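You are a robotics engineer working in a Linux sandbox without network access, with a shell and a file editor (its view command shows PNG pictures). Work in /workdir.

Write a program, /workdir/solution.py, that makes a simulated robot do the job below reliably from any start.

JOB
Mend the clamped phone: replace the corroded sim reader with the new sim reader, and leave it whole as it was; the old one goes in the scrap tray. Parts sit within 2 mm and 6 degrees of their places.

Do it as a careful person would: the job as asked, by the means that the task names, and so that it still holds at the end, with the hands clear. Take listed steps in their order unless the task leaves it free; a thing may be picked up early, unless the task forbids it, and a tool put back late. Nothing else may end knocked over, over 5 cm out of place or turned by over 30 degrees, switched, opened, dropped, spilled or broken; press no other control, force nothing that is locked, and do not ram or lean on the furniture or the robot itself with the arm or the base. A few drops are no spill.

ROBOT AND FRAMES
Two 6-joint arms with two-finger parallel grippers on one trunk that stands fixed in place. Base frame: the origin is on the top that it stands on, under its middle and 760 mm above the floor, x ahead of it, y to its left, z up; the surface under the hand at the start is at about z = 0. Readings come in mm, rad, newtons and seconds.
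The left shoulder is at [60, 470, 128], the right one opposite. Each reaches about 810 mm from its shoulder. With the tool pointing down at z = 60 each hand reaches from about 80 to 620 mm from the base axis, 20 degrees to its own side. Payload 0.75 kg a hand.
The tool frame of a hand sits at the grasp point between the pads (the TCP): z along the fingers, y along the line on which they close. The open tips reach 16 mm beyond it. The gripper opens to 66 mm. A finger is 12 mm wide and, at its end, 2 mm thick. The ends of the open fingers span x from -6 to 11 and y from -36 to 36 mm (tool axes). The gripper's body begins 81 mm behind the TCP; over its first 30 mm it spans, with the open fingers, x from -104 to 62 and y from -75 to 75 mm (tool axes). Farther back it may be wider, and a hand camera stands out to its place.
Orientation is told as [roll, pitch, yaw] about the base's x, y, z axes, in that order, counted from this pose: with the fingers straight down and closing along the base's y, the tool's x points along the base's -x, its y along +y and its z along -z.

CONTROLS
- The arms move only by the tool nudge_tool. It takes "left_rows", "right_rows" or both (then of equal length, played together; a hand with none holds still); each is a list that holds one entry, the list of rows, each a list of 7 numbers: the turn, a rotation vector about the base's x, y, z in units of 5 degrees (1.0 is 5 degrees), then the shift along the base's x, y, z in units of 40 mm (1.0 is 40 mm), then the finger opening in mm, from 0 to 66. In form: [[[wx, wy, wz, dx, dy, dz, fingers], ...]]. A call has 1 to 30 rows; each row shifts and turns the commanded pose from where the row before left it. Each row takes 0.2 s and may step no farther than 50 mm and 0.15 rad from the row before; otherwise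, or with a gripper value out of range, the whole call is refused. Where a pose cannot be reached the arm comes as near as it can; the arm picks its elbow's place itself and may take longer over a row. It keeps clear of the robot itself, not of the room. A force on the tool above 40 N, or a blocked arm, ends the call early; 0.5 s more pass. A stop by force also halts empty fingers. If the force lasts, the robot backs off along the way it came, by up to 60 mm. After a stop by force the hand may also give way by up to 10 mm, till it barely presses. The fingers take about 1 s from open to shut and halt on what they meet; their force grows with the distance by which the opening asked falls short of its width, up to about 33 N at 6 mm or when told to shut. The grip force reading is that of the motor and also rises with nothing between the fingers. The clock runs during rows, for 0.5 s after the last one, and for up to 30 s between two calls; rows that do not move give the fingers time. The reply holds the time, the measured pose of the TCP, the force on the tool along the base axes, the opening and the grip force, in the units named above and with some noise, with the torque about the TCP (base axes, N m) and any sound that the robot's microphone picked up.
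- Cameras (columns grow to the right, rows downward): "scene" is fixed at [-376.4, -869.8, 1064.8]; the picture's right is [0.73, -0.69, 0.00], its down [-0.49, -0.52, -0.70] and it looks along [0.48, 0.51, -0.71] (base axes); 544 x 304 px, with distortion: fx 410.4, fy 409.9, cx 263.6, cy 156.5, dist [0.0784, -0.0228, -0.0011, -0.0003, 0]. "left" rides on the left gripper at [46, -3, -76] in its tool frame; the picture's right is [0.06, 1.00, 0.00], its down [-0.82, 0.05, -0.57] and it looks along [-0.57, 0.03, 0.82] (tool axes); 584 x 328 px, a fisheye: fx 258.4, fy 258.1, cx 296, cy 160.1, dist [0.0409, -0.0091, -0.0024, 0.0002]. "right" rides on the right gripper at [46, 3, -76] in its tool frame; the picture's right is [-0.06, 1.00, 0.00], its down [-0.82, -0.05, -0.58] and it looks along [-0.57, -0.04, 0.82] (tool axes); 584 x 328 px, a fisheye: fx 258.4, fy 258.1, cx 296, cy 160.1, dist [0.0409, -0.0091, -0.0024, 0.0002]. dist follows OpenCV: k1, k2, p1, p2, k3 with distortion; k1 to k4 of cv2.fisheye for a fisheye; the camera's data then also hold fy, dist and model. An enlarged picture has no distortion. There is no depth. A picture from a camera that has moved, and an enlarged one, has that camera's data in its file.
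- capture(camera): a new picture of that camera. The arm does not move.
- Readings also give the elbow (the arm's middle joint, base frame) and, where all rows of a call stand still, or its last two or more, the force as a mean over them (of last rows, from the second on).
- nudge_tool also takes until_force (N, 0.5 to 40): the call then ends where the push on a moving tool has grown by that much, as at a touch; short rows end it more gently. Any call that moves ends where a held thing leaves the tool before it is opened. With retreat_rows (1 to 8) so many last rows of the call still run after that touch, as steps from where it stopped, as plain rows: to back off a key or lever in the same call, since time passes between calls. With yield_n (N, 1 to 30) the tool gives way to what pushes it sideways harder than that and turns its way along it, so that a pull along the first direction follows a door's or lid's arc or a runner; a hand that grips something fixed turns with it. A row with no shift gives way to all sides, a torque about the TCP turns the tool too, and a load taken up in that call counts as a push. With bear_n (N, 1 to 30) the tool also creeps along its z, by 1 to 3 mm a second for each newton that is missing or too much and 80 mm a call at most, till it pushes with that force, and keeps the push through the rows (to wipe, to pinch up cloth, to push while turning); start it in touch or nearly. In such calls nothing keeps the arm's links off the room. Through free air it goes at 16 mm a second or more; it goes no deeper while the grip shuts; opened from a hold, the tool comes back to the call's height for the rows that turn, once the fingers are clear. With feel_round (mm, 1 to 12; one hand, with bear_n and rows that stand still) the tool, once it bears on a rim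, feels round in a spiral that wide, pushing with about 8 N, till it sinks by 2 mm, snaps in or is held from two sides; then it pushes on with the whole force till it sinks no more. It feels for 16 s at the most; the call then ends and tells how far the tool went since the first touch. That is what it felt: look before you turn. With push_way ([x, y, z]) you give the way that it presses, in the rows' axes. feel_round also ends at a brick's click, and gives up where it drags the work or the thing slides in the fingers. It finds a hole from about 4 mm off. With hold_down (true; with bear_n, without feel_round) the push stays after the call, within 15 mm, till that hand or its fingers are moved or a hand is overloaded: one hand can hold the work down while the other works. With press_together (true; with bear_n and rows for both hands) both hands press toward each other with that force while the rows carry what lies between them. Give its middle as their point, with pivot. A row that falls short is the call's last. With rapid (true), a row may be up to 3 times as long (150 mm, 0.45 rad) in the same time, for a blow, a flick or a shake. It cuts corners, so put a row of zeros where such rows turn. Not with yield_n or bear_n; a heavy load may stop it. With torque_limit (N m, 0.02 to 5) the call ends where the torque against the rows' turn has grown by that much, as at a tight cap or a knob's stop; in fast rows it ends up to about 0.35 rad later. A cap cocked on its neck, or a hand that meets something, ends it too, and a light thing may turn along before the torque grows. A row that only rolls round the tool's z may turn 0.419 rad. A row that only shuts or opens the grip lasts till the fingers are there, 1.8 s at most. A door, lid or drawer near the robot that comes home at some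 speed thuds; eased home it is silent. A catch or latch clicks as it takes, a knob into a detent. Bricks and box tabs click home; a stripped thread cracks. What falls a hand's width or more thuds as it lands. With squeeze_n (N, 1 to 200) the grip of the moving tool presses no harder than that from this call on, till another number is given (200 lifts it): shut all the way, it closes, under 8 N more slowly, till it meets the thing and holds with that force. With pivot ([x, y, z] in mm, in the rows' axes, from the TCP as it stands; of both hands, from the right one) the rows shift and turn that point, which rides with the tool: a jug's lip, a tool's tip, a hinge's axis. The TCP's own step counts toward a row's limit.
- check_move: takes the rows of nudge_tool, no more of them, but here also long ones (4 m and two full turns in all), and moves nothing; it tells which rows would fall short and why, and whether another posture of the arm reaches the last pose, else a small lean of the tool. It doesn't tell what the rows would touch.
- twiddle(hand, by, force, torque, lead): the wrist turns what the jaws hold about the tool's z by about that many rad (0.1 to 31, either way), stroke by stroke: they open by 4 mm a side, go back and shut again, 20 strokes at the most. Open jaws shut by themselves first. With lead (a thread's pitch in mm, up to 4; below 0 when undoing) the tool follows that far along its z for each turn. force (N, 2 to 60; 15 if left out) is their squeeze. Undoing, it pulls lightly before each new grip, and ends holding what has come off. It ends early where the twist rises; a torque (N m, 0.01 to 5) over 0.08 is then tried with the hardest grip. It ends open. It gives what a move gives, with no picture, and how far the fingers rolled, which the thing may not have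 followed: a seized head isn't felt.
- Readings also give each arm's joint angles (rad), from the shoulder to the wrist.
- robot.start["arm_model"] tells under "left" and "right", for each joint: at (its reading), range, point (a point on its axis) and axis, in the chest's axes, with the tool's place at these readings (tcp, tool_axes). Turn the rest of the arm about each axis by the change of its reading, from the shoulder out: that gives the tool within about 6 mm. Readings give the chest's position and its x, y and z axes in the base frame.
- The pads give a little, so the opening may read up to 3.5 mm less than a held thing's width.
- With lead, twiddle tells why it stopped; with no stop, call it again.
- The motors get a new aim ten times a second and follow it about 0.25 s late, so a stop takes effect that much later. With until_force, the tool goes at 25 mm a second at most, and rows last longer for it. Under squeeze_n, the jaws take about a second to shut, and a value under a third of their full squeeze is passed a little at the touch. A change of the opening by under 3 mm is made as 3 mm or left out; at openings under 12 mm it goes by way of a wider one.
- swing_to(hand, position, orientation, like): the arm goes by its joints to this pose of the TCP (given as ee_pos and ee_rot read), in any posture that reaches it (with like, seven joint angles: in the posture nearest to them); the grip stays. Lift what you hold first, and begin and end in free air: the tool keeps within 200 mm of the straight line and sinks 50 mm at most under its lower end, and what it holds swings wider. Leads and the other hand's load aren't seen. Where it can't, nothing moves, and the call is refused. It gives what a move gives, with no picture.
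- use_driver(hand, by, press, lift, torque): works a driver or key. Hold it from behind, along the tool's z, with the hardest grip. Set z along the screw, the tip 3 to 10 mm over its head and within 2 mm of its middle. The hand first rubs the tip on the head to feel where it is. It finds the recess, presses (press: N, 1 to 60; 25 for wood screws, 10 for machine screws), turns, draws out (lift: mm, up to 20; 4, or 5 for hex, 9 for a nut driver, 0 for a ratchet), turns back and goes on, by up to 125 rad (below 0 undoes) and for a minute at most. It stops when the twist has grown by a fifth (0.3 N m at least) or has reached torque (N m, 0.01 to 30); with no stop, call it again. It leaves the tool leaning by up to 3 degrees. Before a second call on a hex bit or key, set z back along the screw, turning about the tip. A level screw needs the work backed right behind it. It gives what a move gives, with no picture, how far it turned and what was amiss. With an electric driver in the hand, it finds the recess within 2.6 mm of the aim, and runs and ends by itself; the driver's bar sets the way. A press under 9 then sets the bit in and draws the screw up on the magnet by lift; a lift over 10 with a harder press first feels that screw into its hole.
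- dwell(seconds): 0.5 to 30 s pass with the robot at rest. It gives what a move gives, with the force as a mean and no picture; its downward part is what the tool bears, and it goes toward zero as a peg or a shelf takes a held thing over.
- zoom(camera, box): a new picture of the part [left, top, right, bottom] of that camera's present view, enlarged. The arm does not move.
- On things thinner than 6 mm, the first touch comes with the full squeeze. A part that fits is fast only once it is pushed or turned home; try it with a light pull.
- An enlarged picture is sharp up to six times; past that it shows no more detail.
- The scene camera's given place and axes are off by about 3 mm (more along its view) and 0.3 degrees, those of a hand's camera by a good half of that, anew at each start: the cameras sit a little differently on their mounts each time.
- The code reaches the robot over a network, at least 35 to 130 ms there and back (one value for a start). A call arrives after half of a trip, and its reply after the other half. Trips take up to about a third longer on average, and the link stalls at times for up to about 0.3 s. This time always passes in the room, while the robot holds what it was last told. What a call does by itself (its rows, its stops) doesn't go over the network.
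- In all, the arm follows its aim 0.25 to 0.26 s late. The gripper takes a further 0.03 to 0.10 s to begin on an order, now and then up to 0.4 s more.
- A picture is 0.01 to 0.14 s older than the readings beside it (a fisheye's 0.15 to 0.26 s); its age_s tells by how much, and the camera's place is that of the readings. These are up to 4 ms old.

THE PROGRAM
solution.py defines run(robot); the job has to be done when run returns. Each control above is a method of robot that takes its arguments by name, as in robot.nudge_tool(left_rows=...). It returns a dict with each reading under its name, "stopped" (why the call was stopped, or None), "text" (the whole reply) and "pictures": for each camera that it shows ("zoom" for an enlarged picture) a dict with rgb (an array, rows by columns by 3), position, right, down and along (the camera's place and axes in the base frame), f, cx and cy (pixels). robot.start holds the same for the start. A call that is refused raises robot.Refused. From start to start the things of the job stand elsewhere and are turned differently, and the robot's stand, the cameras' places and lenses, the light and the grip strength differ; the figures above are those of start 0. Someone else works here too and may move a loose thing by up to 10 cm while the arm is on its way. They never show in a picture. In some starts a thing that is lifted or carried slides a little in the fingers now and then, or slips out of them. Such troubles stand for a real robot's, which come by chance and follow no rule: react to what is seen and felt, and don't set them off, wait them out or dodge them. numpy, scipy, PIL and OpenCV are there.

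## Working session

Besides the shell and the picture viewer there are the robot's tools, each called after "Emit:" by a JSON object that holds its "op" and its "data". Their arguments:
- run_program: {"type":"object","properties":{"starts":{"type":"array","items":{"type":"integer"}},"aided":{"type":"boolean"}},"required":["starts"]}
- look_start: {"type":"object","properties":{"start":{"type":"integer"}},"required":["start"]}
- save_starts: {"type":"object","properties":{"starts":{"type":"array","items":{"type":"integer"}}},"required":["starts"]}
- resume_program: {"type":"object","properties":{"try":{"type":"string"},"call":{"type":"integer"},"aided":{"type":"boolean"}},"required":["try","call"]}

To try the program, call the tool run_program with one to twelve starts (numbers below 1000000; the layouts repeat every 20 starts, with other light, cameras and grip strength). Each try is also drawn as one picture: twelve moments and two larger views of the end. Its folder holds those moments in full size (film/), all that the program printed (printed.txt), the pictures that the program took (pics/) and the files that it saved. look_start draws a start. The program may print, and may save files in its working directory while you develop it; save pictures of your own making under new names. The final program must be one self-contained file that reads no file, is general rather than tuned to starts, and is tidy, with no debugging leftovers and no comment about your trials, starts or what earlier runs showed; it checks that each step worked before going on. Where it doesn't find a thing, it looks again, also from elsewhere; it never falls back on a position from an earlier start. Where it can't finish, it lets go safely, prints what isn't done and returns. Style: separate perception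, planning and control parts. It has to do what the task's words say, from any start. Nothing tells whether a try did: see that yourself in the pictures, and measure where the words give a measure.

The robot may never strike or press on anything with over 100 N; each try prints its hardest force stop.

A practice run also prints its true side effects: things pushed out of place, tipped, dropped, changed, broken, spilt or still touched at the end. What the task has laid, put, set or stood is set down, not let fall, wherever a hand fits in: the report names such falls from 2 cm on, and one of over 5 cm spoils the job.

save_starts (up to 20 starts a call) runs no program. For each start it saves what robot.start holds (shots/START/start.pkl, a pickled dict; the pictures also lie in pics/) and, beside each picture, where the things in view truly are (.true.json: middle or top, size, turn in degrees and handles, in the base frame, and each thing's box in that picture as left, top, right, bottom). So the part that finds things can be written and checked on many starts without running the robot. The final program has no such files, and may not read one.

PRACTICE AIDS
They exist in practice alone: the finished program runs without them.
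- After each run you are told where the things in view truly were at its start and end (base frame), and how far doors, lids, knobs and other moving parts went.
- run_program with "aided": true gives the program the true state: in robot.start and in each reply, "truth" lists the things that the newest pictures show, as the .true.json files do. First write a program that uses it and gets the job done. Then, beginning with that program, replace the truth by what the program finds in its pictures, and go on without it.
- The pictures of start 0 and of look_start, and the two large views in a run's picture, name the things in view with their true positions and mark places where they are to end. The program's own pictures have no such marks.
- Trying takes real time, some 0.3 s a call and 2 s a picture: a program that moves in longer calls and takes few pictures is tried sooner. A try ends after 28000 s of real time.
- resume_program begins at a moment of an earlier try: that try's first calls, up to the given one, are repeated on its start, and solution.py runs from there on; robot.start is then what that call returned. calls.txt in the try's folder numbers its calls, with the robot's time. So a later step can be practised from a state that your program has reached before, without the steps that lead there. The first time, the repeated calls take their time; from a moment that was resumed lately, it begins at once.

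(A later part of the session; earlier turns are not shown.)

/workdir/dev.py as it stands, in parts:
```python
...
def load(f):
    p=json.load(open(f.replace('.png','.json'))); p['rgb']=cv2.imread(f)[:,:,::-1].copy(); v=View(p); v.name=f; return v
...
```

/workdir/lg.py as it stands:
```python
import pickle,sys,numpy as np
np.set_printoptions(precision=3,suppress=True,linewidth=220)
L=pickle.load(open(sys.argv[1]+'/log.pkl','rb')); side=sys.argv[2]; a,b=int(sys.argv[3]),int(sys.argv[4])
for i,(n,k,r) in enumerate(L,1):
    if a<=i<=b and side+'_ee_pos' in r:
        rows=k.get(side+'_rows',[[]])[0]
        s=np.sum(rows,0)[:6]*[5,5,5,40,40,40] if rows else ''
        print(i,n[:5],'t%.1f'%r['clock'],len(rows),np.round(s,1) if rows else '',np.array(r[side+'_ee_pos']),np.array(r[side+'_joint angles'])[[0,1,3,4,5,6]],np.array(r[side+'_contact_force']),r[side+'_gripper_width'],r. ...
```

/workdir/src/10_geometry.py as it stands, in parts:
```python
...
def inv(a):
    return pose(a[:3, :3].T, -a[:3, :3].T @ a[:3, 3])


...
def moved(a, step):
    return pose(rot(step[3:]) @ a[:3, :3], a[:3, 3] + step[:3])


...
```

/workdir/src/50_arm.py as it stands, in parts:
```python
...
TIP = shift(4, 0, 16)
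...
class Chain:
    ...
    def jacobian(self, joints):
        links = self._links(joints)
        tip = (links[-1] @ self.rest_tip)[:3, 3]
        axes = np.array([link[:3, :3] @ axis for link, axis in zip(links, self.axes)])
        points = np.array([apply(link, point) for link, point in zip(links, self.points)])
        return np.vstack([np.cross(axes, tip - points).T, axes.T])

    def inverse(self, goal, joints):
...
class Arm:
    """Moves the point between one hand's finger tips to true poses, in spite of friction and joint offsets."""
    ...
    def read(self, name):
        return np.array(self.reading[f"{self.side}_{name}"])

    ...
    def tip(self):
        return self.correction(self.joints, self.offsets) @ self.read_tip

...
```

```bash
cd /workdir && tail -32 runs/022_start0/trace.txt | cut -c1-200 | head -18; python3 lg.py runs/022_start0 right 118 150
```

```text
      send right [192.98  31.3    0.8 ] F [1.7 2.9 3.6] w 44.6 cmd-read [-2.58  2.65 -4.94] L 22.4 18 
    m017 battery 86 1.0 [0.97 0.86 -0.34 | -0.1 0.3 -0.2]
  #122 take_out old SIM reader
    send right [189.79  31.77  27.27] F [ 0.  -1.  -4.1] w 27.7 cmd-read [ 1.06  6.89 12.34] L 20.9 18 
    m018 phone 128 0.93 [0.04 -0.02 0.06 | 0.0 -0.0 0.0]
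         survey [293.84  15.11] -88.39 [-1.22  0.31 -0.9   3.64  0.77  1.47] <293.8 15.2 0.1 yaw -88.4 tilt 0.2>
    #130 grip right old SIM reader <294.1 8.0 27.4 yaw 91.6 tilt 0.2>
      go right FAILED 14 steps <294.1 8.0 27.4 yaw 91.6 tilt 0.2> [-0.08 -0.09 -1.73 | 0.4 -0.3 0.0] [0.  1.5 0.4]
      send right [293.52   7.87  25.66] F [-0.2 -1.6  1.1] w 18.7 cmd-read [2.18 1.35 2.18] L 21.2 18 
      send right [293.89   6.64  25.89] F [-3.7 -7.7 -0.6] w 25.9 cmd-read [1.77 2.56 1.91] L 20.7 18 
      ** raised Setback('the fingers missed the old SIM reader')
    ** raised Setback('the fingers missed the old SIM reader')
  ** raised Setback('the fingers missed the old SIM reader')
Traceback (most recent call last):
  File "solution.py", line 1300, in run
    try: Repair(robot).run(); print('FINISHED')
         ~~~~~~~~~~~~~~~~~^^
  File "solution.py", line 1242, in g
118 nudge t179.4 5 [  0.9  -0.1   0.5  -2.6  -0.3 -10.2] [193.6  25.5  16.6] [ 1.328  0.654  1.307 -0.059  1.152  2.826] [1.8 4.5 7.8] 34.9 
119 nudge t181.0 4 [0. 0. 0. 0. 0. 0.] [193.2  25.2  15.3] [ 1.328  0.654  1.311 -0.058  1.147  2.822] [1.7 2.9 3.6] 44.6 
120 nudge t183.0 7 [ 2.  -0.4 -0.3  0.7  4.2 43.4] [191.   25.2  40. ] [ 1.333  0.618  1.29  -0.056  1.201  2.824] [ 0.4  1.2 -5.9] 44.6 
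121 dwell t184.1 0  [191.2  25.5  40.8] [ 1.333  0.616  1.288 -0.056  1.203  2.824] [ 0.8  0.9 -5.3] 44.6 
123 nudge t185.8 4 [0. 0. 0. 0. 0. 0.] [190.4  25.6  41.6] [ 1.333  0.616  1.286 -0.052  1.206  2.824] [ 0.  -1.  -4.1] 27.7 
124 nudge t187.6 6 [-0.  -0.1 -0.5  1.4 -0.9 25.5] [191.3  24.9  66.3] [ 1.333  0.586  1.251 -0.058  1.269  2.826] [-0.6  0.3 -5.7] 27.7 
125 nudge t190.2 10 [ -4.2   0.4  -0.2 104.6 -24.6 -13.3] [296.4   2.8  66. ] [ 1.129  0.677  1.093 -0.059  1.374  2.625] [ -6.6 -12.6  -1. ] 27.7 
126 nudge t191.8 5 [-0.3  0.1  0.5 -4.7  1.8  3.9] [292.3   5.8  70.8] [ 1.14   0.679  1.072 -0.063  1.395  2.627] [ -4.8 -12.6  -1.2] 27.7 
127 nudge t193.4 5 [-0.6  0.5 -0.5  1.9 -4.7 -3.2] [293.    3.   68.2] [ 1.136  0.686  1.068 -0.063  1.407  2.627] [ -5.1 -10.1  -0.6] 27.7 
128 nudge t195.0 5 [ 1.8 -0.7 -0.1  1.8  1.  13.1] [294.9   3.3  68.7] [ 1.133  0.686  1.068 -0.061  1.401  2.627] [ 6.2 13.1 -0.9] 27.7 
129 dwell t196.2 0  [294.9   3.3  69. ] [ 1.133  0.684  1.068 -0.061  1.401  2.627] [ 5.2 11.5 -1.1] 27.7 
131 nudge t198.1 6 [ -0.6   0.4   0.2  -1.1  -3.  -38.3] [293.9   1.8  45.6] [ 1.133  0.684  1.15  -0.059  1.302  2.627] [1.9 3.6 3.3] 27.7 
132 nudge t199.7 5 [ 0.4 -0.3  0.1  0.8  0.4 -3.5] [295.1   2.9  42.6] [ 1.131  0.684  1.159 -0.059  1.283  2.625] [1.4 1.7 2.6] 27.7 
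133 nudge t201.3 5 [-0.1 -0.   0.1 -1.2  0.1 -0.4] [294.4   2.   41.4] [ 1.131  0.684  1.162 -0.059  1.281  2.625] [-0.6  0.2  2.4] 27.7 
134 nudge t202.9 5 [ 0.2 -0.1 -0.   0.3  1.1  1.2] [294.9   2.5  40.8] [ 1.131  0.686  1.162 -0.061  1.278  2.625] [0.5 2.7 1.5] 27.7 
135 nudge t204.5 5 [-0.   0.   0.  -0.4  0.4  1.1] [294.8   2.4  40.5] [ 1.131  0.686  1.164 -0.061  1.278  2.625] [1.4 2.5 2.1] 27.7 
136 nudge t206.0 5 [-0.1  0.  -0.  -0.3  0.1  1. ] [294.8   2.2  40.3] [ 1.131  0.686  1.164 -0.061  1.278  2.625] [1.  2.4 1.6] 27.7 
137 nudge t207.6 5 [-0.1  0.  -0.  -0.3  0.2  1.1] [294.9   1.9  40.3] [ 1.131  0.686  1.164 -0.061  1.279  2.625] [-0.3  0.   0.2] 27.7 
138 nudge t209.2 5 [-0.   0.   0.  -0.2  0.4  1.1] [294.5   1.8  40.2] [ 1.133  0.686  1.166 -0.061  1.279  2.627] [3.4 6.1 0.7] 27.7 
139 nudge t210.8 5 [ 0.  -0.   0.  -0.   0.5  1.2] [294.    1.4  40.2] [ 1.133  0.686  1.166 -0.061  1.283  2.627] [-0.6 -1.6 -0.8] 27.7 
140 nudge t212.4 5 [ 0.1 -0.1 -0.   0.3  0.7  1.2] [293.8   0.7  41.1] [ 1.133  0.686  1.162 -0.061  1.288  2.627] [-4.1 -8.9 -1.9] 27.7 
141 nudge t214.0 5 [ 0.3 -0.1 -0.   0.4  1.2  0.6] [294.8   3.3  45.1] [ 1.133  0.686  1.148 -0.061  1.297  2.627] [ -5.4 -10.3  -0.7] 27.7 
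142 nudge t215.5 5 [-0.  -0.   0.2 -0.1 -0.9 -3.1] [294.9   4.1  45.1] [ 1.133  0.686  1.148 -0.061  1.293  2.627] [0.2 0.6 1.7] 27.7 
143 nudge t217.1 5 [-0.2  0.2 -0.1  1.  -2.4 -3.1] [294.4   2.7  40.5] [ 1.133  0.686  1.164 -0.061  1.278  2.627] [2.6 5.4 1.7] 27.7 
144 nudge t218.8 5 [-0.   0.  -0.   0.4  0.2  1.4] [294.4   2.5  40.4] [ 1.133  0.686  1.164 -0.061  1.278  2.627] [0.2 0.8 1.3] 27.7 
145 nudge t220.4 5 [-0.1  0.1 -0.   0.1 -0.   1. ] [294.4   2.4  40.3] [ 1.133  0.686  1.164 -0.061  1.278  2.627] [0.  1.5 0.4] 27.7 
146 nudge t222.4 4 [0. 0. 0. 0. 0. 0.] [294.    2.3  40.2] [ 1.131  0.686  1.164 -0.058  1.279  2.623] [-0.2 -1.6  1.1] 18.7 
147 nudge t224.2 4 [0. 0. 0. 0. 0. 0.] [294.4   1.2  40.5] [ 1.131  0.686  1.162 -0.061  1.285  2.623] [-3.7 -7.7 -0.6] 25.9 
148 nudge t226.0 6 [ 1.4 -0.7 -0.1 -1.3  3.9 39.4] [294.8   2.3  67.6] [ 1.131  0.661  1.114 -0.059  1.354  2.625] [ 1.   0.5 -5.1] 25.9 
149 nudge t227.6 5 [-0.  -0.   0.  -0.7 -1.1 -6. ] [295.1   3.2  65.7] [ 1.131  0.661  1.122 -0.059  1.34   2.625] [ 7.2 14.9 -0.1] 25.9 
```

```bash
cd /workdir && cat dev.py | head -60; cat > id1.py <<'E'
import pickle,sys,glob,numpy as np
exec(''.join(open(f).read() for f in sorted(glob.glob('src/[0-9]*.py'))))
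np.set_printoptions(precision=2,suppress=True,linewidth=220)
class R: pass
def series(run,start,side):
    r=R(); r.start=pickle.load(open(f'shots/{start}/start.pkl','rb')); arm=Arm(r,side)
    L=pickle.load(open(run+'/log.pkl','rb')); cmd=arm.command@inv(TIP); out=[]
    for i,(n,k,rep) in enumerate(L,1):
        if side+'_ee_pos' not in rep: continue
        rows=k.get(side+'_rows',[[]])[0]
        for row in rows: cmd=moved(cmd,np.r_[np.array(row[3:6])*40,np.radians(np.array(row[:3])*5)])
        arm.reading=rep; q=arm.joints; qs=arm.chain.inverse(cmd@TIP,q)
        J=arm.chain.jacobian(q); tip=arm.read_tip; tcp=tip@inv(TIP)
        F=arm.read('contact_force'); M=arm.read('moment')+np.cross((tcp[:3,3]-tip[:3,3])/1000,F)
        tau=J[:3].T@F/1000+J[3:].T@M
        out.append((i,rep['clock'],any(any(r[:6]) for r in rows),q,qs,tau))
    return out
if __name__=='__main__':
    S=series('runs/022_start0',0,'right'); q0=S[0][3]
    for i,t,mv,q,qs,tau in S:
        if i>=int(sys.argv[1]) and i<=int(sys.argv[2]): print(i,'%.1f'%t,'M' if mv else ' ','dq',np.round((q-q0)*1e3,1),'e',np.round((qs-q)*1e3,1),'tau',tau)
        q0=q
E
python3 id1.py 90 149
```

```text
import glob,json,pickle,os
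for _f in sorted(glob.glob('/workdir/src/[0-9]*.py')): exec(compile(open(_f).read(),_f,'exec'))
np.set_printoptions(precision=2,suppress=True,linewidth=200)
def load(f):
    p=json.load(open(f.replace('.png','.json'))); p['rgb']=cv2.imread(f)[:,:,::-1].copy(); v=View(p); v.name=f; return v
def draw(v,T,model,sc=1.0,im=None):
    if im is None:
        im=v.rgb[:,:,::-1].astype(np.uint8).copy(); cs,_=cv2.findContours(v.blind,cv2.RETR_LIST,cv2.CHAIN_APPROX_SIMPLE); cv2.drawContours(im,cs,-1,(255,255,0),1)
        im=cv2.resize(im,None,fx=sc,fy=sc,interpolation=cv2.INTER_CUBIC)
    e=model(inv(T)[:3,3],True); f,n,ok,iv=find_edges(v,T,e,3); u=v.project(apply(T,e.points)); g=ok&(np.abs(((f-u)*n).sum(1))<1.5)
    for p,a,b,c in zip(u,g,ok,iv):
        if c: cv2.circle(im,tuple(int(k*16) for k in (p+.5)*sc-.5),20,(0,255,0) if a else (0,255,255) if b else (255,0,255),-1,cv2.LINE_AA,4)
    return im
def tile(ims,cols,out='pics/a.png',sc=1):
    h=max(i.shape[0] for i in ims);w=max(i.shape[1] for i in ims)
    ims=[cv2.copyMakeBorder(i,0,h-i.shape[0],0,w-i.shape[1],0) for i in ims]
    ims=list(ims)+[np.zeros_like(ims[0])]*(-len(ims)%cols)
    o=np.vstack([np.hstack(ims[i:i+cols]) for i in range(0,len(ims),cols)])
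    cv2.imwrite(out,o if sc==1 else cv2.resize(o,None,fx=sc,fy=sc,interpolation=cv2.INTER_AREA))
def on_plane_(v,C,uv,z):
    d=v.rays(uv)@C[:3,:3].T; return C[:3,3]+d*((z-C[2,3])/d[...,2])[...,None]
def bundle(vs,Ts,models,D,keys,reaches=(8,5,3,3),spread=np.array([20,20,20,.1,.1,.1])):
    """models[i](eye,fine,D) must give the same samples for nearby D (visibility from frozen D0)"""
    nk=len(keys); sc=np.array([1,1,1,.01,.01,.01])
    if callable(models): models=[models]*len(vs)
    for reach in reaches:
        obs=[]
        for v,T,m in zip(vs,Ts,models):
            eye=inv(T)[:3,3]; e=m(eye,reach<=4,D); f,n,ok,_=find_edges(v,T,e,reach)
            dP=[]
            for k in keys:
                for st in (1e-5,-1e-5,1e-8):
                    e2=m(eye,reach<=4,{**D,k:D[k]+st})
                    if len(e2)==len(e): break
                dP.append((e2.points-e.points)/st)
            obs.append((e.points[ok],np.array(dP)[:,ok],f[ok],n[ok]))
        def fn(x): return np.concatenate([((f-v.project(apply(T@from_step(x[nk+6*i:][:6]*sc),P+np.tensordot(x[:nk],dP,1))))*n).sum(1) for i,(v,T,(P,dP,f,n)) in enumerate(zip(vs,Ts,obs))])
        x=np.zeros(nk+6*len(vs)); cnt=np.cumsum([0]+[len(o[0]) for o in obs]); pr=np.r_[np.full(nk,1e-3),np.tile(.25*(sc/spread)**2,len(vs))]
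        for it in range(6):
            r=fn(x); J=np.zeros((len(r),len(x)))
            for k in range(nk): e=np.zeros(len(x)); e[k]=1e-3; J[:,k]=(fn(x+e)-r)/1e-3
            for k in range(6):
                e=np.zeros(len(x)); e[nk+k::6]=1e-3; d=(fn(x+e)-r)/1e-3
                for i in range(len(vs)): J[cnt[i]:cnt[i+1],nk+6*i+k]=d[cnt[i]:cnt[i+1]]
            w=1/(1+(r/max(reach/4,.6))**2); H=J.T@(J*w[:,None])+np.diag(pr); x=x-np.linalg.solve(H,J.T@(w*r)+pr*x)
        for k,d in zip(keys,x): D[k]=float(D[k]+d)
        Ts=[T@from_step(x[nk+6*i:][:6]*sc) for i,T in enumerate(Ts)]
    sd=np.sqrt(np.diag(np.linalg.inv(H)))*0.4
    print(', '.join('%s=%.2f(%.2f)'%(k,D[k],s) for k,s in zip(keys,sd)),'med res %.3f'%np.median(np.abs(r)))
    return Ts
def scatter(x,y,title='',w=420,h=320,c=None,lines=False):
    im=np.full((h,w,3),255,np.uint8); x=np.asarray(x,float); y=np.asarray(y,float)
    x0,x1,y0,y1=x.min(),x.max()+1e-9,y.min(),y.max()+1e-9
    U=lambda a,b:(int(30+(a-x0)/(x1-x0)*(w-40)),int(h-20-(b-y0)/(y1-y0)*(h-40)))
    cv2.line(im,U(x0,0),U(x1,0),(200,200,200)); cv2.line(im,U(0,y0),U(0,y1),(200,200,200))
    for i,(a,b) in enumerate(zip(x,y)):
        cv2.circle(im,U(a,b),2,(200,0,0) if c is None or not c[i] else (0,0,220),-1)
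        if lines and i: cv2.line(im,U(x[i-1],y[i-1]),U(a,b),(150,150,150))
    cv2.putText(im,'%s x[%.2f,%.2f] y[%.2f,%.2f]'%(title,x0,x1,y0,y1),(2,12),0,.4,(0,0,0)); return im
def ortho(v,T,z,xr,yr,ppm=8,grid=10):
90 137.9 M dq [-0.   0.5 -1.3 -1.2  7.6 -0.1] e [ -1.  -14.1   9.3  -0.2 -30.5   8.1] tau [0.04 1.55 2.73 0.12 1.45 0.04]
91 139.5 M dq [-0.1 -1.3 -5.2 -3.6 -5.7  0. ] e [ -2.  -12.8   7.8   3.4 -28.2  10. ] tau [ 0.04  0.42  0.27  0.06  0.17 -0.03]
92 141.1 M dq [  0.2  -0.2  20.4   0.1 -24.9   6.8] e [ -2.9 -12.6  18.2   6.2 -33.7   4.6] tau [ 0.19 -0.88 -2.24  0.02 -1.36 -0.02]
93 142.7 M dq [-0.1  0.1  5.5  0.  -8.2  0.3] e [ -3.3 -12.8  14.3   7.7 -27.6   1.1] tau [-0.14 -1.02 -2.65 -0.1  -1.63  0.02]
94 144.3 M dq [-0.1  0.  -0.  -0.  -0.  -0.1] e [ -3.6 -12.8  10.3   9.3 -24.6  -2.3] tau [-0.11  0.55  1.08  0.    0.56  0.01]
95 145.9 M dq [ -1.3  -0.1  -0.7  10.5   3.3 -14.9] e [ -2.6 -12.7   9.1   0.4 -24.8   9.2] tau [0.24 0.93 2.38 0.07 1.45 0.01]
96 147.4 M dq [-0.  -0.1 -2.3 -7.9  5.6  8.2] e [ -2.5  -6.   -1.6   4.3 -17.2   6.7] tau [-0.09  1.48  2.81  0.14  1.54 -0.  ]
97 149.0 M dq [ -0.6   3.4 -19.5   1.5  14.6   0.1] e [ -1.5  -2.5   5.6   3.2 -21.2   6.9] tau [0.04 1.12 3.49 0.07 2.32 0.03]
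98 150.6 M dq [ 0.5  1.8  0.1 -2.5 -5.3  1.6] e [  1.8  -4.3  20.2   3.9 -28.7   6. ] tau [-0.53 -0.78  0.65 -0.12  0.79  0.02]
99 152.2 M dq [ 0.9  0.5 14.1  0.4 -8.6  1.2] e [  1.7  -4.7  16.4   5.4 -25.1   3.2] tau [-0.08 -1.95 -2.09 -0.02 -0.73  0.02]
100 153.8 M dq [ 0.2  0.1 -0.  -0.6  1.8  0.2] e [  1.4  -4.8  11.3   6.5 -23.4   1.8] tau [-0.22  0.51  2.67  0.02  1.91 -0.01]
101 155.4 M dq [ 0.4  1.  -1.5 -0.2  0.5  0.9] e [  0.1  -5.8   9.7   7.8 -21.2  -0.6] tau [-0.4   0.17  2.13 -0.07  1.64 -0.  ]
102 156.9 M dq [  0.2   0.8  -2.1   3.6   8.5 -10.1] e [ -1.   -6.7   8.7   5.2 -26.9   7.9] tau [ 0.39  0.54  2.34  0.14  1.69 -0.01]
103 158.5 M dq [-0.5 -0.   0.4  0.6 -3.4  4.1] e [ -1.9  -6.6   5.    3.8 -23.6   8.5] tau [-0.17 -0.2   0.17 -0.02  0.37  0.02]
104 160.1 M dq [-0.1  0.6 -0.8 -0.   0.1 -0.1] e [ -2.5  -7.3   2.6   2.5 -22.2  10.3] tau [-0.27  0.33  1.87 -0.01  1.36  0.04]
105 161.7 M dq [ 0.1  0.1 -5.2  0.1  3.3  1.9] e [ -3.   -7.4   5.    1.  -24.2  10.3] tau [-0.06  1.22  2.67  0.04  1.67 -0.04]
106 163.3   dq [-0.2  0.1 -0.1 -0.1  0.   1.9] e [ -2.8  -7.4   5.    1.1 -24.2   8.4] tau [0.06 0.7  1.27 0.06 0.78 0.02]
107 164.9 M dq [ -0.1   0.4 -11.3   1.5  17.4   0.4] e [ -2.7  -7.8   1.8  -0.4 -23.4   8.2] tau [ 0.32  3.5   4.61  0.15  2.17 -0.02]
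108 165.8 M dq [-0.1  0.5 -4.   0.5  7.7  1.3] e [ -2.6 -11.2   0.6  -0.8 -23.2   6.4] tau [ 0.17  1.84  3.    0.08  1.58 -0.04]
109 166.8 M dq [-0.3 -0.7 -2.  -1.   6.1 -1. ] e [ -2.3 -13.4  -2.6   0.3 -21.3   6.9] tau [-0.53  1.79  1.91 -0.06  0.85  0.07]
110 167.8 M dq [ -0.3   0.5 -11.9   0.1  11.2  -0.9] e [ -2.  -16.6   4.    0.4 -24.4   7.4] tau [0.1  2.34 2.64 0.16 1.03 0.04]
111 168.8 M dq [ 0.1 -0.7 -5.6  0.   6.5 -0.2] e [ -2.1 -18.6   4.1   0.5 -22.7   7.1] tau [0.3  2.36 2.44 0.26 0.84 0.  ]
112 170.4 M dq [ -0.5  -0.2 -29.8  -0.8  35.4   1.6] e [ -1.7 -18.4  -0.    1.4 -21.5   6.1] tau [-0.07  2.6   2.67  0.11  0.94 -0.01]
113 171.6   dq [ 0.2 -0.  -1.  -1.1  0.   0.3] e [ -1.9 -18.4   1.    2.5 -21.5   5.9] tau [0.33 2.68 2.54 0.28 0.79 0.04]
115 174.2 M dq [203.4 -64.3  98.4  -6.  -58.1 196.2] e [ -1.2 -33.9  28.1   2.3 -38.9  11.6] tau [ 0.35 -0.22 -4.11 -0.02 -3.21 -0.02]
116 175.8 M dq [-11.4  -6.5  28.9  -2.1 -22.7   6. ] e [ -1.1 -27.4  20.    6.9 -31.8   7.3] tau [-0.03 -0.43 -3.79 -0.05 -2.78  0.01]
117 177.8 M dq [  2.8  48.   48.3   3.7 -90.6  -3.1] e [  3.2   1.   21.6   7.3 -36.3   6. ] tau [ 0.01 -1.76 -1.25 -0.17 -0.07 -0.07]
118 179.4 M dq [  2.2  -0.2  38.2   3.6 -50.6  -1.2] e [  5.1   1.2  20.6   4.1 -39.7   5.4] tau [-0.31 -4.17 -3.35 -0.14 -0.63  0.  ]
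119 181.0   dq [ 0.   0.2  4.2  1.9 -4.9 -4.3] e [  5.1   1.   16.4   2.2 -34.7   9.7] tau [-0.44 -2.   -1.82 -0.3  -0.45 -0.03]
120 183.0 M dq [  4.2 -36.7 -21.4   1.1  53.9   2.7] e [  0.9 -27.2   1.1   4.3 -22.6   7.3] tau [-0.02  2.66  1.09  0.03 -0.46 -0.01]
121 184.1   dq [-0.1 -1.1 -1.7  0.2  1.8 -0.2] e [  1.  -26.2   2.8   4.1 -24.4   7.5] tau [-0.27  2.41  1.01 -0.08 -0.38  0.  ]
123 185.8   dq [ 0.4 -0.5 -2.1  3.5  2.8 -0.6] e [  0.6 -25.7   4.9   0.6 -27.2   8.2] tau [-0.08  1.96  1.25 -0.02 -0.01 -0.04]
124 187.6 M dq [  0.3 -29.3 -34.5  -4.9  63.2   1.6] e [ -2.1 -23.8  -1.1   5.  -22.5   8.9] tau [ 0.33  2.68  1.42  0.22 -0.22  0.02]
125 190.2 M dq [-204.3   90.3 -159.    -1.5  104.3 -199.6] e [  1.1  -3.    6.    0.9 -25.2   6.6] tau [0.13 1.17 3.73 0.2  2.61 0.02]
126 191.8 M dq [ 11.3   2.5 -20.6  -4.2  21.4   1.1] e [ -0.5  -5.5  13.3   4.5 -27.1   5.4] tau [-0.63  1.17  3.52 -0.07  2.45  0.  ]
127 193.4 M dq [-3.8  7.  -3.5  0.2 12.6  0.5] e [ -4.7 -12.5  27.6   6.8 -37.    5. ] tau [0.05 0.77 2.82 0.17 2.03 0.02]
128 195.0 M dq [-3.3 -0.7 -0.1  2.2 -5.8 -1. ] e [ -4.3 -42.8  38.9   6.2 -45.3   5.3] tau [ 0.14 -0.14 -3.17 -0.12 -2.65 -0.01]
129 196.2   dq [ 0.  -1.   0.5  0.   0.3 -0. ] e [ -4.3 -41.8  38.4   6.2 -45.6   5.3] tau [ 0.2   0.04 -2.68 -0.06 -2.32  0.03]
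131 198.1 M dq [ -0.6  -0.8  81.4   1.8 -99.5   0.4] e [ -5.1  -8.1  29.1   5.4 -38.3   4.5] tau [-0.04 -1.82 -1.84 -0.08 -0.57 -0.03]
132 199.7 M dq [ -1.6   0.7   9.    0.3 -19.   -1.8] e [ -3.5  -8.8  32.5   2.1 -40.6   6. ] tau [-0.27 -1.33 -1.13 -0.22 -0.2  -0.  ]
133 201.3 M dq [ 0.6  0.2  3.8 -1.  -1.4 -0.1] e [ -1.6  -9.   30.    2.1 -38.9   6.8] tau [ 0.33 -1.13 -0.55  0.    0.14 -0.01]
134 202.9 M dq [-0.2  1.5 -0.4 -0.6 -3.3  0.1] e [ -1.  -10.5  26.4   2.6 -35.2   7.2] tau [ 0.4  -0.78 -0.95  0.05 -0.3  -0.01]
135 204.5 M dq [ 0.1 -0.3  1.4  0.  -0.8  0.1] e [ -0.  -10.2  21.2   2.5 -29.9   7.8] tau [-0.06 -1.2  -1.26 -0.13 -0.41 -0.02]
136 206.0 M dq [-0.1  0.1  0.2 -0.  -0.1 -0. ] e [  0.8 -10.3  17.6   2.4 -24.8   8.4] tau [ 0.09 -1.07 -1.19 -0.06 -0.52 -0.  ]
137 207.6 M dq [-0.4  0.1  0.1 -0.1  1.6  0.4] e [  2.  -10.4  13.6   2.3 -21.3   8.7] tau [ 0.17 -0.33 -0.26 -0.02 -0.22 -0.02]
138 209.2 M dq [ 1.2 -0.6  1.5 -0.2 -0.5  1.5] e [  1.5  -9.8   8.3   2.5 -16.5   7.4] tau [-0.18 -1.   -2.19 -0.14 -1.41  0.  ]
139 210.8 M dq [ 0.6  0.2 -0.1 -0.2  4.1 -0.4] e [  1.4 -10.    4.3   2.6 -16.8   7.8] tau [-0.05  0.33  0.48 -0.05  0.1  -0.03]
140 212.4 M dq [-0.1  0.2 -3.   0.1  6.1 -0.3] e [  1.5 -10.2   3.1   2.5 -21.1   8.3] tau [-0.1   1.61  3.07  0.01  1.72 -0.04]
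141 214.0 M dq [ -0.    0.  -14.9   0.3   7.5   1. ] e [  1.8 -10.2  15.9   2.  -31.9   8. ] tau [ 0.15  1.18  3.27  0.17  2.17 -0.  ]
142 215.5 M dq [ 0.4  0.3  0.3 -0.7 -3.   0.4] e [  1.  -10.4  26.2   2.3 -39.2   5.2] tau [ 0.04 -0.72 -0.44  0.02  0.1  -0.  ]
143 217.1 M dq [  0.   -0.2  15.9  -0.3 -15.5  -0.7] e [ -3.3 -10.3  20.8   4.3 -30.5   3.5] tau [ 0.01 -1.2  -1.97 -0.02 -0.98  0.02]
144 218.8 M dq [-0.1  0.   0.2 -0.  -0.  -0.1] e [ -3.9 -10.3  15.7   4.9 -25.1   3.1] tau [ 0.1  -0.94 -0.8   0.03 -0.35  0.  ]
145 220.4 M dq [-0.   0.1  0.1 -0.  -0.1 -0. ] e [ -4.3 -10.3  11.9   5.5 -20.    2.7] tau [ 0.35 -0.5  -0.67  0.15 -0.45  0.01]
146 222.4   dq [-1.3  0.   0.   4.   1.  -3.6] e [ -3.  -10.4  11.9   1.5 -21.    6.3] tau [-0.28 -0.51  0.05 -0.15  0.24  0.  ]
147 224.2   dq [-0.3  0.5 -1.6 -3.4  6.7  0.2] e [ -2.7 -10.9  13.5   4.9 -27.7   6.1] tau [-0.06  0.86  2.38  0.13  1.5   0.01]
148 226.0 M dq [  0.3 -24.9 -48.    1.1  69.2   1.3] e [  2.6 -31.5   8.6   4.3 -25.1   8.3] tau [-0.32  2.41  1.05 -0.1  -0.39 -0.02]
149 227.6 M dq [  0.   -0.5   7.5   0.5 -14.4  -0.2] e [  2.9 -31.   21.4   3.1 -30.4   9.7] tau [ 0.07 -0.74 -4.08 -0.08 -3.07  0.01]
```

```bash
cd /workdir && ls runs; for r in runs/01[3-6]*; do echo "== $r"; ls $r | tr '\n' ' '; awk '/^def run/{f=1} f' $r/solution.py | cut -c1-220 | head -45; done
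```

```text
002_start9
003_start1
004_start0
005_start0
006_start0
007_start0
008_start0
009_start0
010_start0
011_start0
012_start0
013_start0
014_start0
015_start0
016_start0
016_start1
017_start7
018_start0
019_start0
020_start0
021_start0
022_start0
== runs/013_start0
calls.txt film film.png log.pkl pics printed.txt solution.py def run(robot):
    robot=Spy(robot); R=Arm(robot,'right'); L=Arm(robot,'left'); PH=flat_pose(293,10,0,-np.pi/2)
    L.go_to(grip_pose(PH,170,x=-230),within=30)
    R.go_to(grip_pose(PH,90),within=20,still=2); R.go_to(grip_pose(PH,70),within=20,still=2)
    def go(cmd,wig=0,still=0):
        st=gap(cmd@inv(TIP),R.command@inv(TIP)); z=cmd[:3,2]*np.radians(wig)
        row=lambda s:[float(v) for v in (*np.degrees(s[3:])/5,*s[:3]/40,66)]
        if wig:
            mid=moved(cmd@inv(TIP),np.r_[0,0,0,z]); rows=[row(gap(mid,R.command@inv(TIP))),row(gap(cmd@inv(TIP),mid))]
        else: rows=[row(st)]
        R.reading=robot.nudge_tool(right_rows=[rows+[row(np.zeros(6))]*still]); R.command=cmd
    for wig in (0,3):
      for j,d,n in ((0,.7,14),(0,-.7,16),(2,1,14),(2,-1,18),(4,1.5,10),(4,-1.5,12),(3,1.5,10),(3,-1.5,12)):
        out=[]; q0=R.joints
        for i in range(n):
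            q=R.chain.inverse(R.command,R.joints); q[j]+=d*1e-3; go(R.chain.forward(q),wig); out.append((R.joints-q0)*1e3)
        out=np.array(out); print('wig',wig,'joint',j,'step',d,np.diff(np.r_[0,out[:,j]]).round(1),'others',np.abs(np.delete(out,j,1)).max(0).round(1))
    robot.save()
== runs/014_start0
calls.txt film film.png log.pkl pics printed.txt solution.py def run(robot):
    robot=Spy(robot); R=Arm(robot,'right'); print(robot.start['right_ee_pos'],robot.start['right_ee_rot'])
    for ax,d in ((3,.125),(4,.125),(5,.125),(0,1.25),(1,1.25),(2,1.25)):
        for sgn in (1,-1):
            F=[];P=[]
            for i in range(20):
                row=[0.]*6+[66.]; row[ax]=sgn*(d/40 if ax>2 else float(np.degrees(d*1e-3))/5)
                r=robot.nudge_tool(right_rows=[[row]+[[0]*6+[66]]*4]); F.append(r['right_mean force']); P.append(r['right_ee_pos']+[1e3*v for v in r['right_ee_rot']])
            F=np.array(F); P=np.array(P)
            print('axis',ax,sgn,'\n  Fx',F[:,0].round(1),'\n  Fy',F[:,1].round(1),'\n  Fz',F[:,2].round(1),'\n  P',P[:,(ax+3)%6].round(1))
    robot.save()
== runs/015_start0
calls.txt film film.png log.pkl pics printed.txt solution.py def run(robot):
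    robot=Spy(robot)
    def step(ax,d):
        row=[0.]*6+[66.]; row[ax]=(d/40 if ax>2 else float(np.degrees(d*1e-3))/5)
        r=robot.nudge_tool(right_rows=[[row]+[[0]*6+[66]]*3]); return r['right_mean force'][1],r['right_mean force'][2]
    print('zero',np.array([step(3,0)[0] for i in range(8)]).round(1))
    for ax,d in ((4,.15),(0,1.25)):
        for i in range(16): print(ax,i,*['%5.1f/%4.1f'%step(ax,s*d) for s in (1,-1,1,-1,1)])
    print('big',*['%5.1f/%4.1f'%step(4,s*.6) for s in (1,-1)*8])
    robot.save()
== runs/016_start0
calls.txt film film.png log.pkl pics printed.txt solution.py def run(robot):
    robot=Spy(robot); R=Arm(robot,'right'); L=Arm(robot,'left'); PH=flat_pose(330,0,0,-np.pi/2); rng=np.random.default_rng(0)
    L.go_to(grip_pose(PH,170,x=-230),within=30)
    V={'A':None,'B':(.7,np.zeros(6),0,0),'C':(.7,np.array([.6,1,.6,0,0,0]),.6,0),'D':(.5,np.array([.5,1,.5,0,0,0]),.8,0),'E':(.7,np.array([.6,1,.6,0,0,0]),.6,2),'F':(1,np.zeros(6),1,0)}
    res={k:[] for k in V}
    for rep in range(6):
      for k,v in V.items():
        G=grip_pose(PH,70,x=rng.uniform(-20,20),y=rng.uniform(-20,20))
        R.step_to(shift(0,0,30)@G); R.step_to(shift(0,0,8)@G); M=[]
        for i in range(10):
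            if v is None: R.step_to(G)
            else: fine_step(R,G,*v)
            M.append(gap(G,R.tip))
        res[k].append(M)
    for k,M in res.items():
        M=np.array(M); lat=np.hypot(M[...,0],M[...,1]); print(k,'lat',np.sqrt((lat**2).mean(0)),'\n  z',np.sqrt((M[...,2]**2).mean(0)),'tilt',np.degrees(np.linalg.norm(M[...,3:],axis=-1)).mean().round(2),'hit',((lat<.5)&
    robot.save()
== runs/016_start1
calls.txt film film.png log.pkl pics printed.txt solution.py def run(robot):
    robot=Spy(robot); R=Arm(robot,'right'); L=Arm(robot,'left'); PH=flat_pose(330,0,0,-np.pi/2); rng=np.random.default_rng(0)
    L.go_to(grip_pose(PH,170,x=-230),within=30)
    V={'A':None,'B':(.7,np.zeros(6),0,0),'C':(.7,np.array([.6,1,.6,0,0,0]),.6,0),'D':(.5,np.array([.5,1,.5,0,0,0]),.8,0),'E':(.7,np.array([.6,1,.6,0,0,0]),.6,2),'F':(1,np.zeros(6),1,0)}
    res={k:[] for k in V}
    for rep in range(6):
      for k,v in V.items():
        G=grip_pose(PH,70,x=rng.uniform(-20,20),y=rng.uniform(-20,20))
        R.step_to(shift(0,0,30)@G); R.step_to(shift(0,0,8)@G); M=[]
        for i in range(10):
            if v is None: R.step_to(G)
            else: fine_step(R,G,*v)
            M.append(gap(G,R.tip))
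        res[k].append(M)
    for k,M in res.items():
        M=np.array(M); lat=np.hypot(M[...,0],M[...,1]); print(k,'lat',np.sqrt((lat**2).mean(0)),'\n  z',np.sqrt((M[...,2]**2).mean(0)),'tilt',np.degrees(np.linalg.norm(M[...,3:],axis=-1)).mean().round(2),'hit',((lat<.5)&
    robot.save()
```

```bash
cd /workdir && for f in an7.py an8.py an9.py; do echo "== $f"; cat $f | cut -c1-250; done
```

```text
== an7.py
from dev import *
ims=[]
for f,T,ax in (('013',[[-0.35, 0.4508, 0.8211, 366.8374], [-0.4083, 0.7155, -0.5669, 127.4965], [-0.8431, -0.5337, -0.0664, 259.6652], [0.0, 0.0, 0.0, 1.0]],0),('028',[[0.4241, 0.2989, 0.8549, 383.3744], [0.7455, 0.4207, -0.5169, 137.3113], [-0.5141,
    v=load('runs/009_start0/pics/%s_zoom.png'%f); T=np.array(T)
    a,z=np.meshgrid(np.arange(-130,110,.4),np.arange(-330,30,.4),indexing='ij'); P=np.zeros(a.shape+(3,)); P[...,ax]=a; P[...,2]=z
    im=v.colours(v.project(apply(inv(v.camera)@T,P))); im=(255*(im/255)**.6).astype(np.uint8)[:,:,::-1].copy()
    for k in range(-120,110,20): cv2.line(im,(0,int((k+130)/.4)),(900,int((k+130)/.4)),(0,255,255) if k==0 else (0,160,0),1); cv2.putText(im,str(k),(0,int((k+130)/.4)),0,.4,(0,0,255))
    for k in range(-320,30,20): cv2.line(im,(int((k+330)/.4),0),(int((k+330)/.4),600),(0,255,255) if k==0 else (0,160,0),1); cv2.putText(im,str(k),(int((k+330)/.4),10),0,.4,(0,0,255))
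    ims.append(im)
tile(ims,2)
== an8.py
from dev import *
import sys
st=pickle.load(open('shots/0/start.pkl','rb'))
class Rb: start=st
rows=[]
for run in ('008_start0','011_start0'):
    A=Arm(Rb,'right'); cmd=A.command@inv(TIP); prev=cmd
    for i,(n,k,r) in enumerate(pickle.load(open(f'runs/{run}/log.pkl','rb')),1):
        if n!='nudge_tool' or 'right_rows' not in k: continue
        if r['stopped'] or 'out of reach' in r['text']: break
        prev=cmd
        for w in k['right_rows'][0]: cmd=moved(cmd,np.r_[np.array(w[3:6])*40,np.radians(np.array(w[:3])*5)])
        A.reading=r; q=A.joints; e=A.chain.inverse(cmd@TIP,q)-q
        J=A.chain.jacobian(q); F=A.read('contact_force'); M=A.read('moment')+np.cross((A.read('ee_pos')-A.read_tip[:3,3])/1000,F)
        tau=-(J[:3].T@F/1000+J[3:].T@M)
        rows.append((run,i,q,e,tau,gap(cmd,prev),len(k['right_rows'][0]),J))
E=np.array([r[3] for r in rows])*1e3; T=np.array([r[4] for r in rows])
tile([scatter(T[:,j],E[:,j],'j%d tau vs e'%j) for j in range(6)],3)
pickle.dump(rows,open('/tmp/rows.pkl','wb'))
== an9.py
from dev import *
import sys
st=pickle.load(open('shots/0/start.pkl','rb'))
class Rb: start=st
A=Arm(Rb,'right'); cmd=A.command@inv(TIP); a,b=int(sys.argv[1]),int(sys.argv[2]); ref=None
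for i,(n,k,r) in enumerate(pickle.load(open(f'runs/013_start0/log.pkl','rb')),1):
    if n!='nudge_tool' or 'right_rows' not in k: continue
    for w in k['right_rows'][0]: cmd=moved(cmd,np.r_[np.array(w[3:6])*40,np.radians(np.array(w[:3])*5)])
    A.reading=r; now=A.read_tip@inv(TIP)
    if i==a: ref=(cmd,now,A.joints)
    if a<=i<=b:
        s=np.array([1,1,1,1e3,1e3,1e3]); print(i,'cmd',(gap(cmd,ref[0])*s).round(1),'got',(gap(now,ref[1])*s).round(1),'q',((A.joints-ref[2])*1e3).round(1),A.read('contact_force'),A.read('moment'))
```

```bash
cd /workdir && cat runs/015_start0/printed.txt | cut -c1-200; cat runs/014_start0/printed.txt | cut -c1-200 | head -70
```

```text
zero [-2.2 -2.4 -2.  -2.  -1.7 -1.7 -1.4 -1.6]
4 0  -2.0/-1.3  -1.8/-1.3   0.3/-0.2  -0.9/-0.8  -0.9/-0.7
4 1  -0.7/-0.8  -1.0/-0.5  -4.1/-3.1  -4.0/-3.2  -1.0/-0.6
4 2  -0.1/ 0.2  -0.1/ 0.1   0.1/ 0.6   0.5/ 0.1  -0.0/ 0.1
4 3  -5.1/-3.1  -5.2/-3.3  -8.4/-5.7  -7.6/-5.0  -4.8/-2.8
4 4  -4.0/-2.0   3.0/ 3.0  -0.3/-0.0  -0.9/-0.5  -5.5/-3.1
4 5   1.9/ 2.0   2.4/ 2.8   2.2/ 2.5   1.0/ 0.9   0.3/ 0.3
4 6   3.0/ 3.2   2.9/ 2.6   2.9/ 2.6  -4.9/-2.9  -5.4/-2.8
4 7  -4.9/-2.8  -4.6/-2.4  -4.2/-2.1  -4.0/-2.0  -6.8/-4.2
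4 8  -6.4/-3.9   1.2/ 1.4   1.5/ 1.8   0.0/ 0.3  -0.7/-0.6
4 9  -1.4/-0.6  -0.5/-0.3  -0.5/-0.2  -0.3/-0.4  -0.4/-0.1
4 10  -0.7/ 0.1  -0.4/ 0.4  -0.3/-0.1  -0.3/-0.1  -5.7/-3.3
4 11  -5.5/-3.5  -4.7/-2.8  -4.5/-2.5  -4.4/-2.5  -3.8/-1.8
4 12  -6.1/-3.5  -3.7/-1.2   3.6/ 3.9   0.4/ 0.7   0.1/ 0.9
4 13  -1.4/-1.3   1.1/ 1.5   1.1/ 1.6   3.7/ 2.5   3.8/ 2.5
4 14  -0.2/ 0.2  -0.3/ 0.1  -0.1/ 0.4  -0.2/ 0.1  -2.4/-2.0
4 15  -2.4/-2.2  -2.1/-1.8  -2.3/-1.7  -1.9/-1.5  -3.0/-2.4
0 0  -2.8/-2.5   0.5/ 0.6  -5.3/-3.1  -5.2/-3.0  -4.7/-2.7
0 1   3.7/ 2.9   3.4/ 2.7   3.7/ 2.8   3.6/ 2.8   3.5/ 2.4
0 2   7.2/ 4.8   6.6/ 3.9   7.7/ 4.9   7.5/ 4.0   6.7/ 3.7
0 3   0.9/-0.0   0.9/-0.1   0.8/-0.2   0.9/-0.1   0.2/-0.9
0 4  -4.9/-4.1  -0.4/-1.6  -0.5/-1.5  -0.1/-1.6   1.6/ 0.5
0 5   1.3/ 0.7   1.6/ 0.7   1.8/ 0.5   1.3/ 0.6   1.2/ 0.5
0 6   0.7/ 0.6   1.1/ 0.5   1.0/ 0.4  -2.0/-2.8   0.7/-0.4
0 7   6.3/ 3.4   6.3/ 3.8   7.2/ 3.8   6.8/ 3.0   7.6/ 4.0
0 8   7.3/ 3.7   6.6/ 3.2   2.9/ 1.1   2.1/ 0.6   2.2/ 0.6
0 9   7.6/ 4.1   0.8/-1.0   0.5/-1.0   0.3/-1.2  -2.3/-2.4
0 10  -2.2/-2.7  -6.4/-5.3  -6.1/-5.5  -3.0/-2.9  -2.0/-1.9
0 11  -1.7/-1.7   4.3/ 2.6   4.5/ 2.8   0.8/ 0.1   0.9/-0.2
0 12   0.7/-0.3  -0.9/-1.2   3.0/ 1.6   2.6/ 1.4   2.5/ 1.5
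0 13   7.6/ 4.6   4.1/ 2.3   3.5/ 2.0   3.6/ 2.2   3.0/ 2.0
0 14   3.1/ 1.7   2.7/ 1.9  -0.2/-1.1  -0.1/-1.1  -0.1/-0.8
0 15   2.9/ 1.4   2.7/ 1.3   2.1/ 1.0   7.3/ 4.7   4.2/ 2.6
big  -1.2/-0.5   3.3/ 2.1  -2.2/-1.6   2.7/ 1.6  -1.9/-1.5   2.5/ 1.6  -3.1/-2.2   1.4/ 0.7   1.7/ 0.8   2.2/ 1.0  -3.4/-2.1  -1.2/-0.2  -0.7/ 0.1  -0.8/ 0.1  -4.6/-3.4   0.3/-0.4
[335.3, -109.7, 220.0] [-0.014, 0.009, 0.005]
axis 3 1 
  Fx [-2.  -1.7 -1.3 -1.1 -1.6 -1.3 -1.3 -1.2 -1.1 -0.7 -3.3  0.9 -3.4 -2.9 -3.1 -4.6 -4.2 -3.8 -2.2 -1.2] 
  Fy [-2.5 -2.5 -2.  -1.9 -2.  -2.  -1.5 -1.7 -1.2 -1.3 -3.6  1.5 -4.3 -3.7 -3.7 -5.8 -5.4 -4.9 -2.7 -1.6] 
  Fz [-2.  -1.6 -1.4 -0.9 -1.4 -1.6 -1.2 -1.2 -0.8 -1.  -3.   0.8 -2.7 -2.6 -2.1 -3.6 -3.3 -3.  -1.6 -0.5] 
  P [335.4 335.4 335.4 335.4 335.4 335.4 335.4 335.5 335.5 335.5 335.3 335.3 335.4 335.4 335.5 335.6 335.7 335.7 335.8 335.8]
axis 3 -1 
  Fx [ 1.5  1.4 -2.  -4.9 -4.9 -5.  -5.1 -4.8  0.8  0.8 -0.9 -0.7 -0.9 -0.6  1.6  1.4  4.4  4.3  0.5  1. ] 
  Fy [ 2.5  2.2 -2.5 -6.2 -6.1 -6.  -6.9 -6.1  1.6  1.6 -1.6 -1.4 -1.4 -1.1  1.9  1.8  5.7  4.9  0.9  0.6] 
  Fz [ 2.5  2.3 -0.7 -4.  -3.7 -3.9 -4.3 -3.7  2.1  1.4 -0.9 -0.9 -0.5 -0.8  2.5  2.3  4.   3.2  1.   0.4] 
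  P [335.8 335.8 335.8 335.9 335.9 335.9 336.  336.1 336.1 336.1 336.  336.  336.  336.  335.9 335.9 335.8 335.7 335.7 335.7]
axis 4 1 
  Fx [ 0.8  0.6  0.3  0.7  0.8 -5.3 -3.2 -3.2 -3.4  0.2  0.4 -3.8 -3.3 -0.5 -0.2 -0.1 -0.2 -0.1 -0.1 -3.7] 
  Fy [ 0.4  0.2  0.5  0.9  0.9 -7.6 -4.6 -4.4 -4.9 -0.2  0.2 -5.4 -4.9 -0.7 -0.5 -0.3 -0.2 -0.7 -0.4 -5.2] 
  Fz [ 0.8  0.4  0.5  1.   1.1 -4.9 -2.3 -2.1 -2.7  0.2  0.2 -3.  -2.6 -0.2  0.2  0.1  0.2 -0.2  0.  -3.3] 
  P [-109.9 -109.9 -109.9 -109.8 -109.8 -109.8 -109.7 -109.6 -109.5 -109.5 -109.5 -109.4 -109.2 -109.1 -109.1 -109.1 -109.1 -109.1 -109.1 -109. ]
axis 4 -1 
  Fx [-0.1  0.2 -3.9 -3.9 -3.4 -3.  -2.6 -2.5 -2.2  1.5  1.9  1.9  1.5  4.8  1.6  1.2  5.1  4.5 -0.3  0.8] 
  Fy [-0.3 -0.3 -5.7 -5.1 -4.4 -4.  -4.  -3.4 -3.3  2.1  2.8  2.8  2.5  6.2  2.3  1.7  6.8  6.4 -0.5  1.7] 
  Fz [ 0.1  0.2 -3.1 -2.9 -2.7 -2.2 -2.  -1.7 -1.6  2.2  2.6  2.5  2.2  4.3  1.7  1.5  4.6  4.  -1.2  0.7] 
  P [-108.9 -108.9 -108.8 -108.7 -108.7 -108.7 -108.6 -108.6 -108.5 -108.5 -108.6 -108.6 -108.6 -108.8 -108.8 -108.8 -108.9 -109.  -109.  -109. ]
axis 5 1 
  Fx [ 1.3  4.9 -0.9 -0.8 -0.8 -0.8 -1.9  0.6  2.2 -0.2 -2.  -1.8 -5.6 -3.6 -3.2 -2.7 -2.2 -2.2  1.4  1.3] 
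  Fy [ 1.9  6.9 -0.5 -0.8 -0.6 -0.6 -2.8  0.8  2.6  0.  -2.6 -2.3 -7.4 -4.6 -4.  -3.4 -3.2 -2.8  2.2  1.5] 
  Fz [ 0.6  4.2 -1.4 -1.4 -1.3 -1.2 -3.  -0.6  0.6 -0.5 -2.9 -2.4 -5.5 -3.  -2.7 -2.2 -1.8 -1.9  1.7  1.4] 
  P [219.  218.9 219.  219.1 219.2 219.3 219.5 219.6 219.6 219.6 219.7 219.9 220.4 220.6 220.7 220.8 220.9 221.1 221.  221. ]
axis 5 -1 
  Fx [ 5.2  4.9  0.7  0.4  0.5 -3.4 -3.3 -3.3 -2.4  1.2  2.1  1.2  2.1  2.   1.7  1.6  1.4  2.5  2.1  1.9] 
  Fy [ 6.2  5.9  0.7  0.4  0.4 -4.7 -4.3 -3.8 -3.1  2.1  3.   2.1  2.8  2.7  2.5  1.9  2.1  3.4  3.   2.8] 
  Fz [ 4.3  4.2  0.6  0.3  0.3 -3.2 -2.9 -2.6 -2.1  1.5  2.2  1.2  2.4  2.2  2.1  1.7  1.5  2.7  2.6  1.9] 
  P [220.6 220.5 220.4 220.5 220.5 220.6 220.8 220.9 221.  220.9 220.8 220.8 220.7 220.6 220.5 220.4 220.4 220.3 220.2 220.1]
axis 0 1 
  Fx [5.1 4.2 3.5 5.6 0.4 0.4 2.8 3.  5.8 5.7 7.7 7.2 7.4 6.8 6.2 5.8 5.5 7.1 6.8 0.1] 
  Fy [ 7.3  6.1  5.2  8.   0.8  0.7  3.8  4.1  7.7  8.  10.5  9.7 10.   9.3  8.4  7.4  6.9  9.8  9.4  1.1] 
  Fz [ 4.5  2.8  1.8  4.5 -0.3 -0.3  2.2  2.1  4.   4.   4.7  3.9  4.3  3.7  3.3  3.3  2.6  4.5  4.  -2.3] 
  P [-14. -14. -16. -16. -16. -16. -12. -12. -12. -12.  -7.  -7.  -7.  -7.  -7.  -7.  -5.   0.   0.   2.]
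axis 0 -1 
  Fx [ 3.9  3.4  5.4  5.   7.2  0.8 -1.9 -1.6  0.4  2.1  2.2 -1.2 -1.  -0.8  0.1  0.4 -6.7 -6.2 -5.5 -5. ] 
  Fy [ 5.3  5.4  7.5  6.9  9.4  1.  -2.5 -2.2 -0.1  3.   2.7 -2.1 -1.6 -1.   0.4  0.3 -9.  -8.3 -7.6 -6.8] 
  Fz [ 0.2  0.3  2.3  2.8  3.5 -2.2 -4.1 -3.8 -1.8  0.8  0.4 -1.3 -2.  -1.3  0.2  0.3 -5.6 -4.9 -4.3 -3.7] 
  P [ 2.  2.  2.  2. -2. -2. -3. -3. -3. -2. -2. -7. -7. -7. -7. -7. -9. -9. -7. -7.]
axis 1 1 
  Fx [-5.4 -5.  -4.6 -3.5  0.8  1.   1.5 -6.8 -6.8 -3.  -7.  -4.  -3.6 -3.4 -3.  -2.4 -5.  -6.9 -3.  -7. ] 
  Fy [-7.6 -6.7 -6.2 -4.8  0.6  1.6  1.6 -9.6 -9.1 -4.4 -8.8 -4.8 -4.6 -3.9 -3.5 -3.1 -6.2 -8.4 -3.6 -8.8] 
  Fz [-5.  -4.6 -3.9 -2.3  0.8  1.7  1.7 -5.5 -5.  -1.3 -4.8 -2.5 -2.  -1.9 -1.6 -1.8 -3.2 -4.8 -1.9 -5. ] 
  P [12. 10. 10. 10. 10. 10. 10. 16. 16. 16. 19. 19. 19. 19. 19. 19. 26. 29. 29. 29.]
axis 1 -1 
  Fx [-5.1 -4.8 -3.4 -3.2 -2.8  4.   4.7  3.6  3.1  2.6  2.4  4.4  3.7  2.5  2.2  2.1 -1.9  4.2  2.1  1.8] 
  Fy [-6.5 -5.8 -4.  -3.9 -3.5  5.6  6.6  4.5  4.2  3.6  3.3  5.   4.4  2.8  2.3  2.2 -2.8  5.   2.3  2. ] 
  Fz [-2.6 -2.  -2.1 -2.  -1.8  4.4  4.4  3.5  3.   2.6  2.1  3.4  3.   1.8  1.6  1.5 -1.9  3.5  1.6  1.4] 
  P [29. 29. 29. 29. 29. 24. 26. 26. 26. 26. 26. 17. 17. 17. 17. 17. 17. 14. 14. 14.]
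axis 2 1 
  Fx [ 1.6  1.3  1.6  1.5  1.1  4.2  3.7  3.4  3.5  3.3  3.4  4.1  2.6  2.   4.7  4.   5.5  5.3 -0.1  0. ] 
  Fy [1.6 1.7 1.6 1.4 1.3 5.2 4.3 3.9 4.5 3.7 4.3 5.  3.1 2.6 5.3 4.8 7.7 7.  0.1 0.4] 
  Fz [ 1.2  1.1  1.1  0.8  0.7  3.1  3.   2.7  2.4  1.4  1.9  2.4  2.   1.4  3.5  3.1  4.   3.  -1.1 -1.1] 
  P [ 7.  7.  7.  7.  7.  9.  9.  9. 11. 11. 12. 12. 12. 12. 16. 16. 17. 24. 24. 24.]
axis 2 -1 
  Fx [ 3.3  3.4 -0.2 -0.5  0.8  5.   4.4  1.2  1.   2.3  4.   3.7  0.6  2.1  0.2 -1.3  0.2 -0.8 -0.9 -3.8] 
  Fy [ 4.5  4.4  0.3 -0.9  0.4  6.1  6.1  1.3  1.2  2.8  4.7  4.5  1.1  2.5  0.4 -2.   0.3 -0.9 -1.3 -5.1] 
  Fz [ 1.1  1.3 -2.  -2.1 -0.6  3.2  2.7  0.2  0.   1.2  3.6  2.5 -0.4  1.5 -0.8 -1.4  0.3 -0.4 -0.9 -3.7] 
  P [24. 24. 24. 24. 24. 24. 24. 24. 24. 18. 16. 16. 16. 16. 16. 10. 10. 10. 10. 10.]
```

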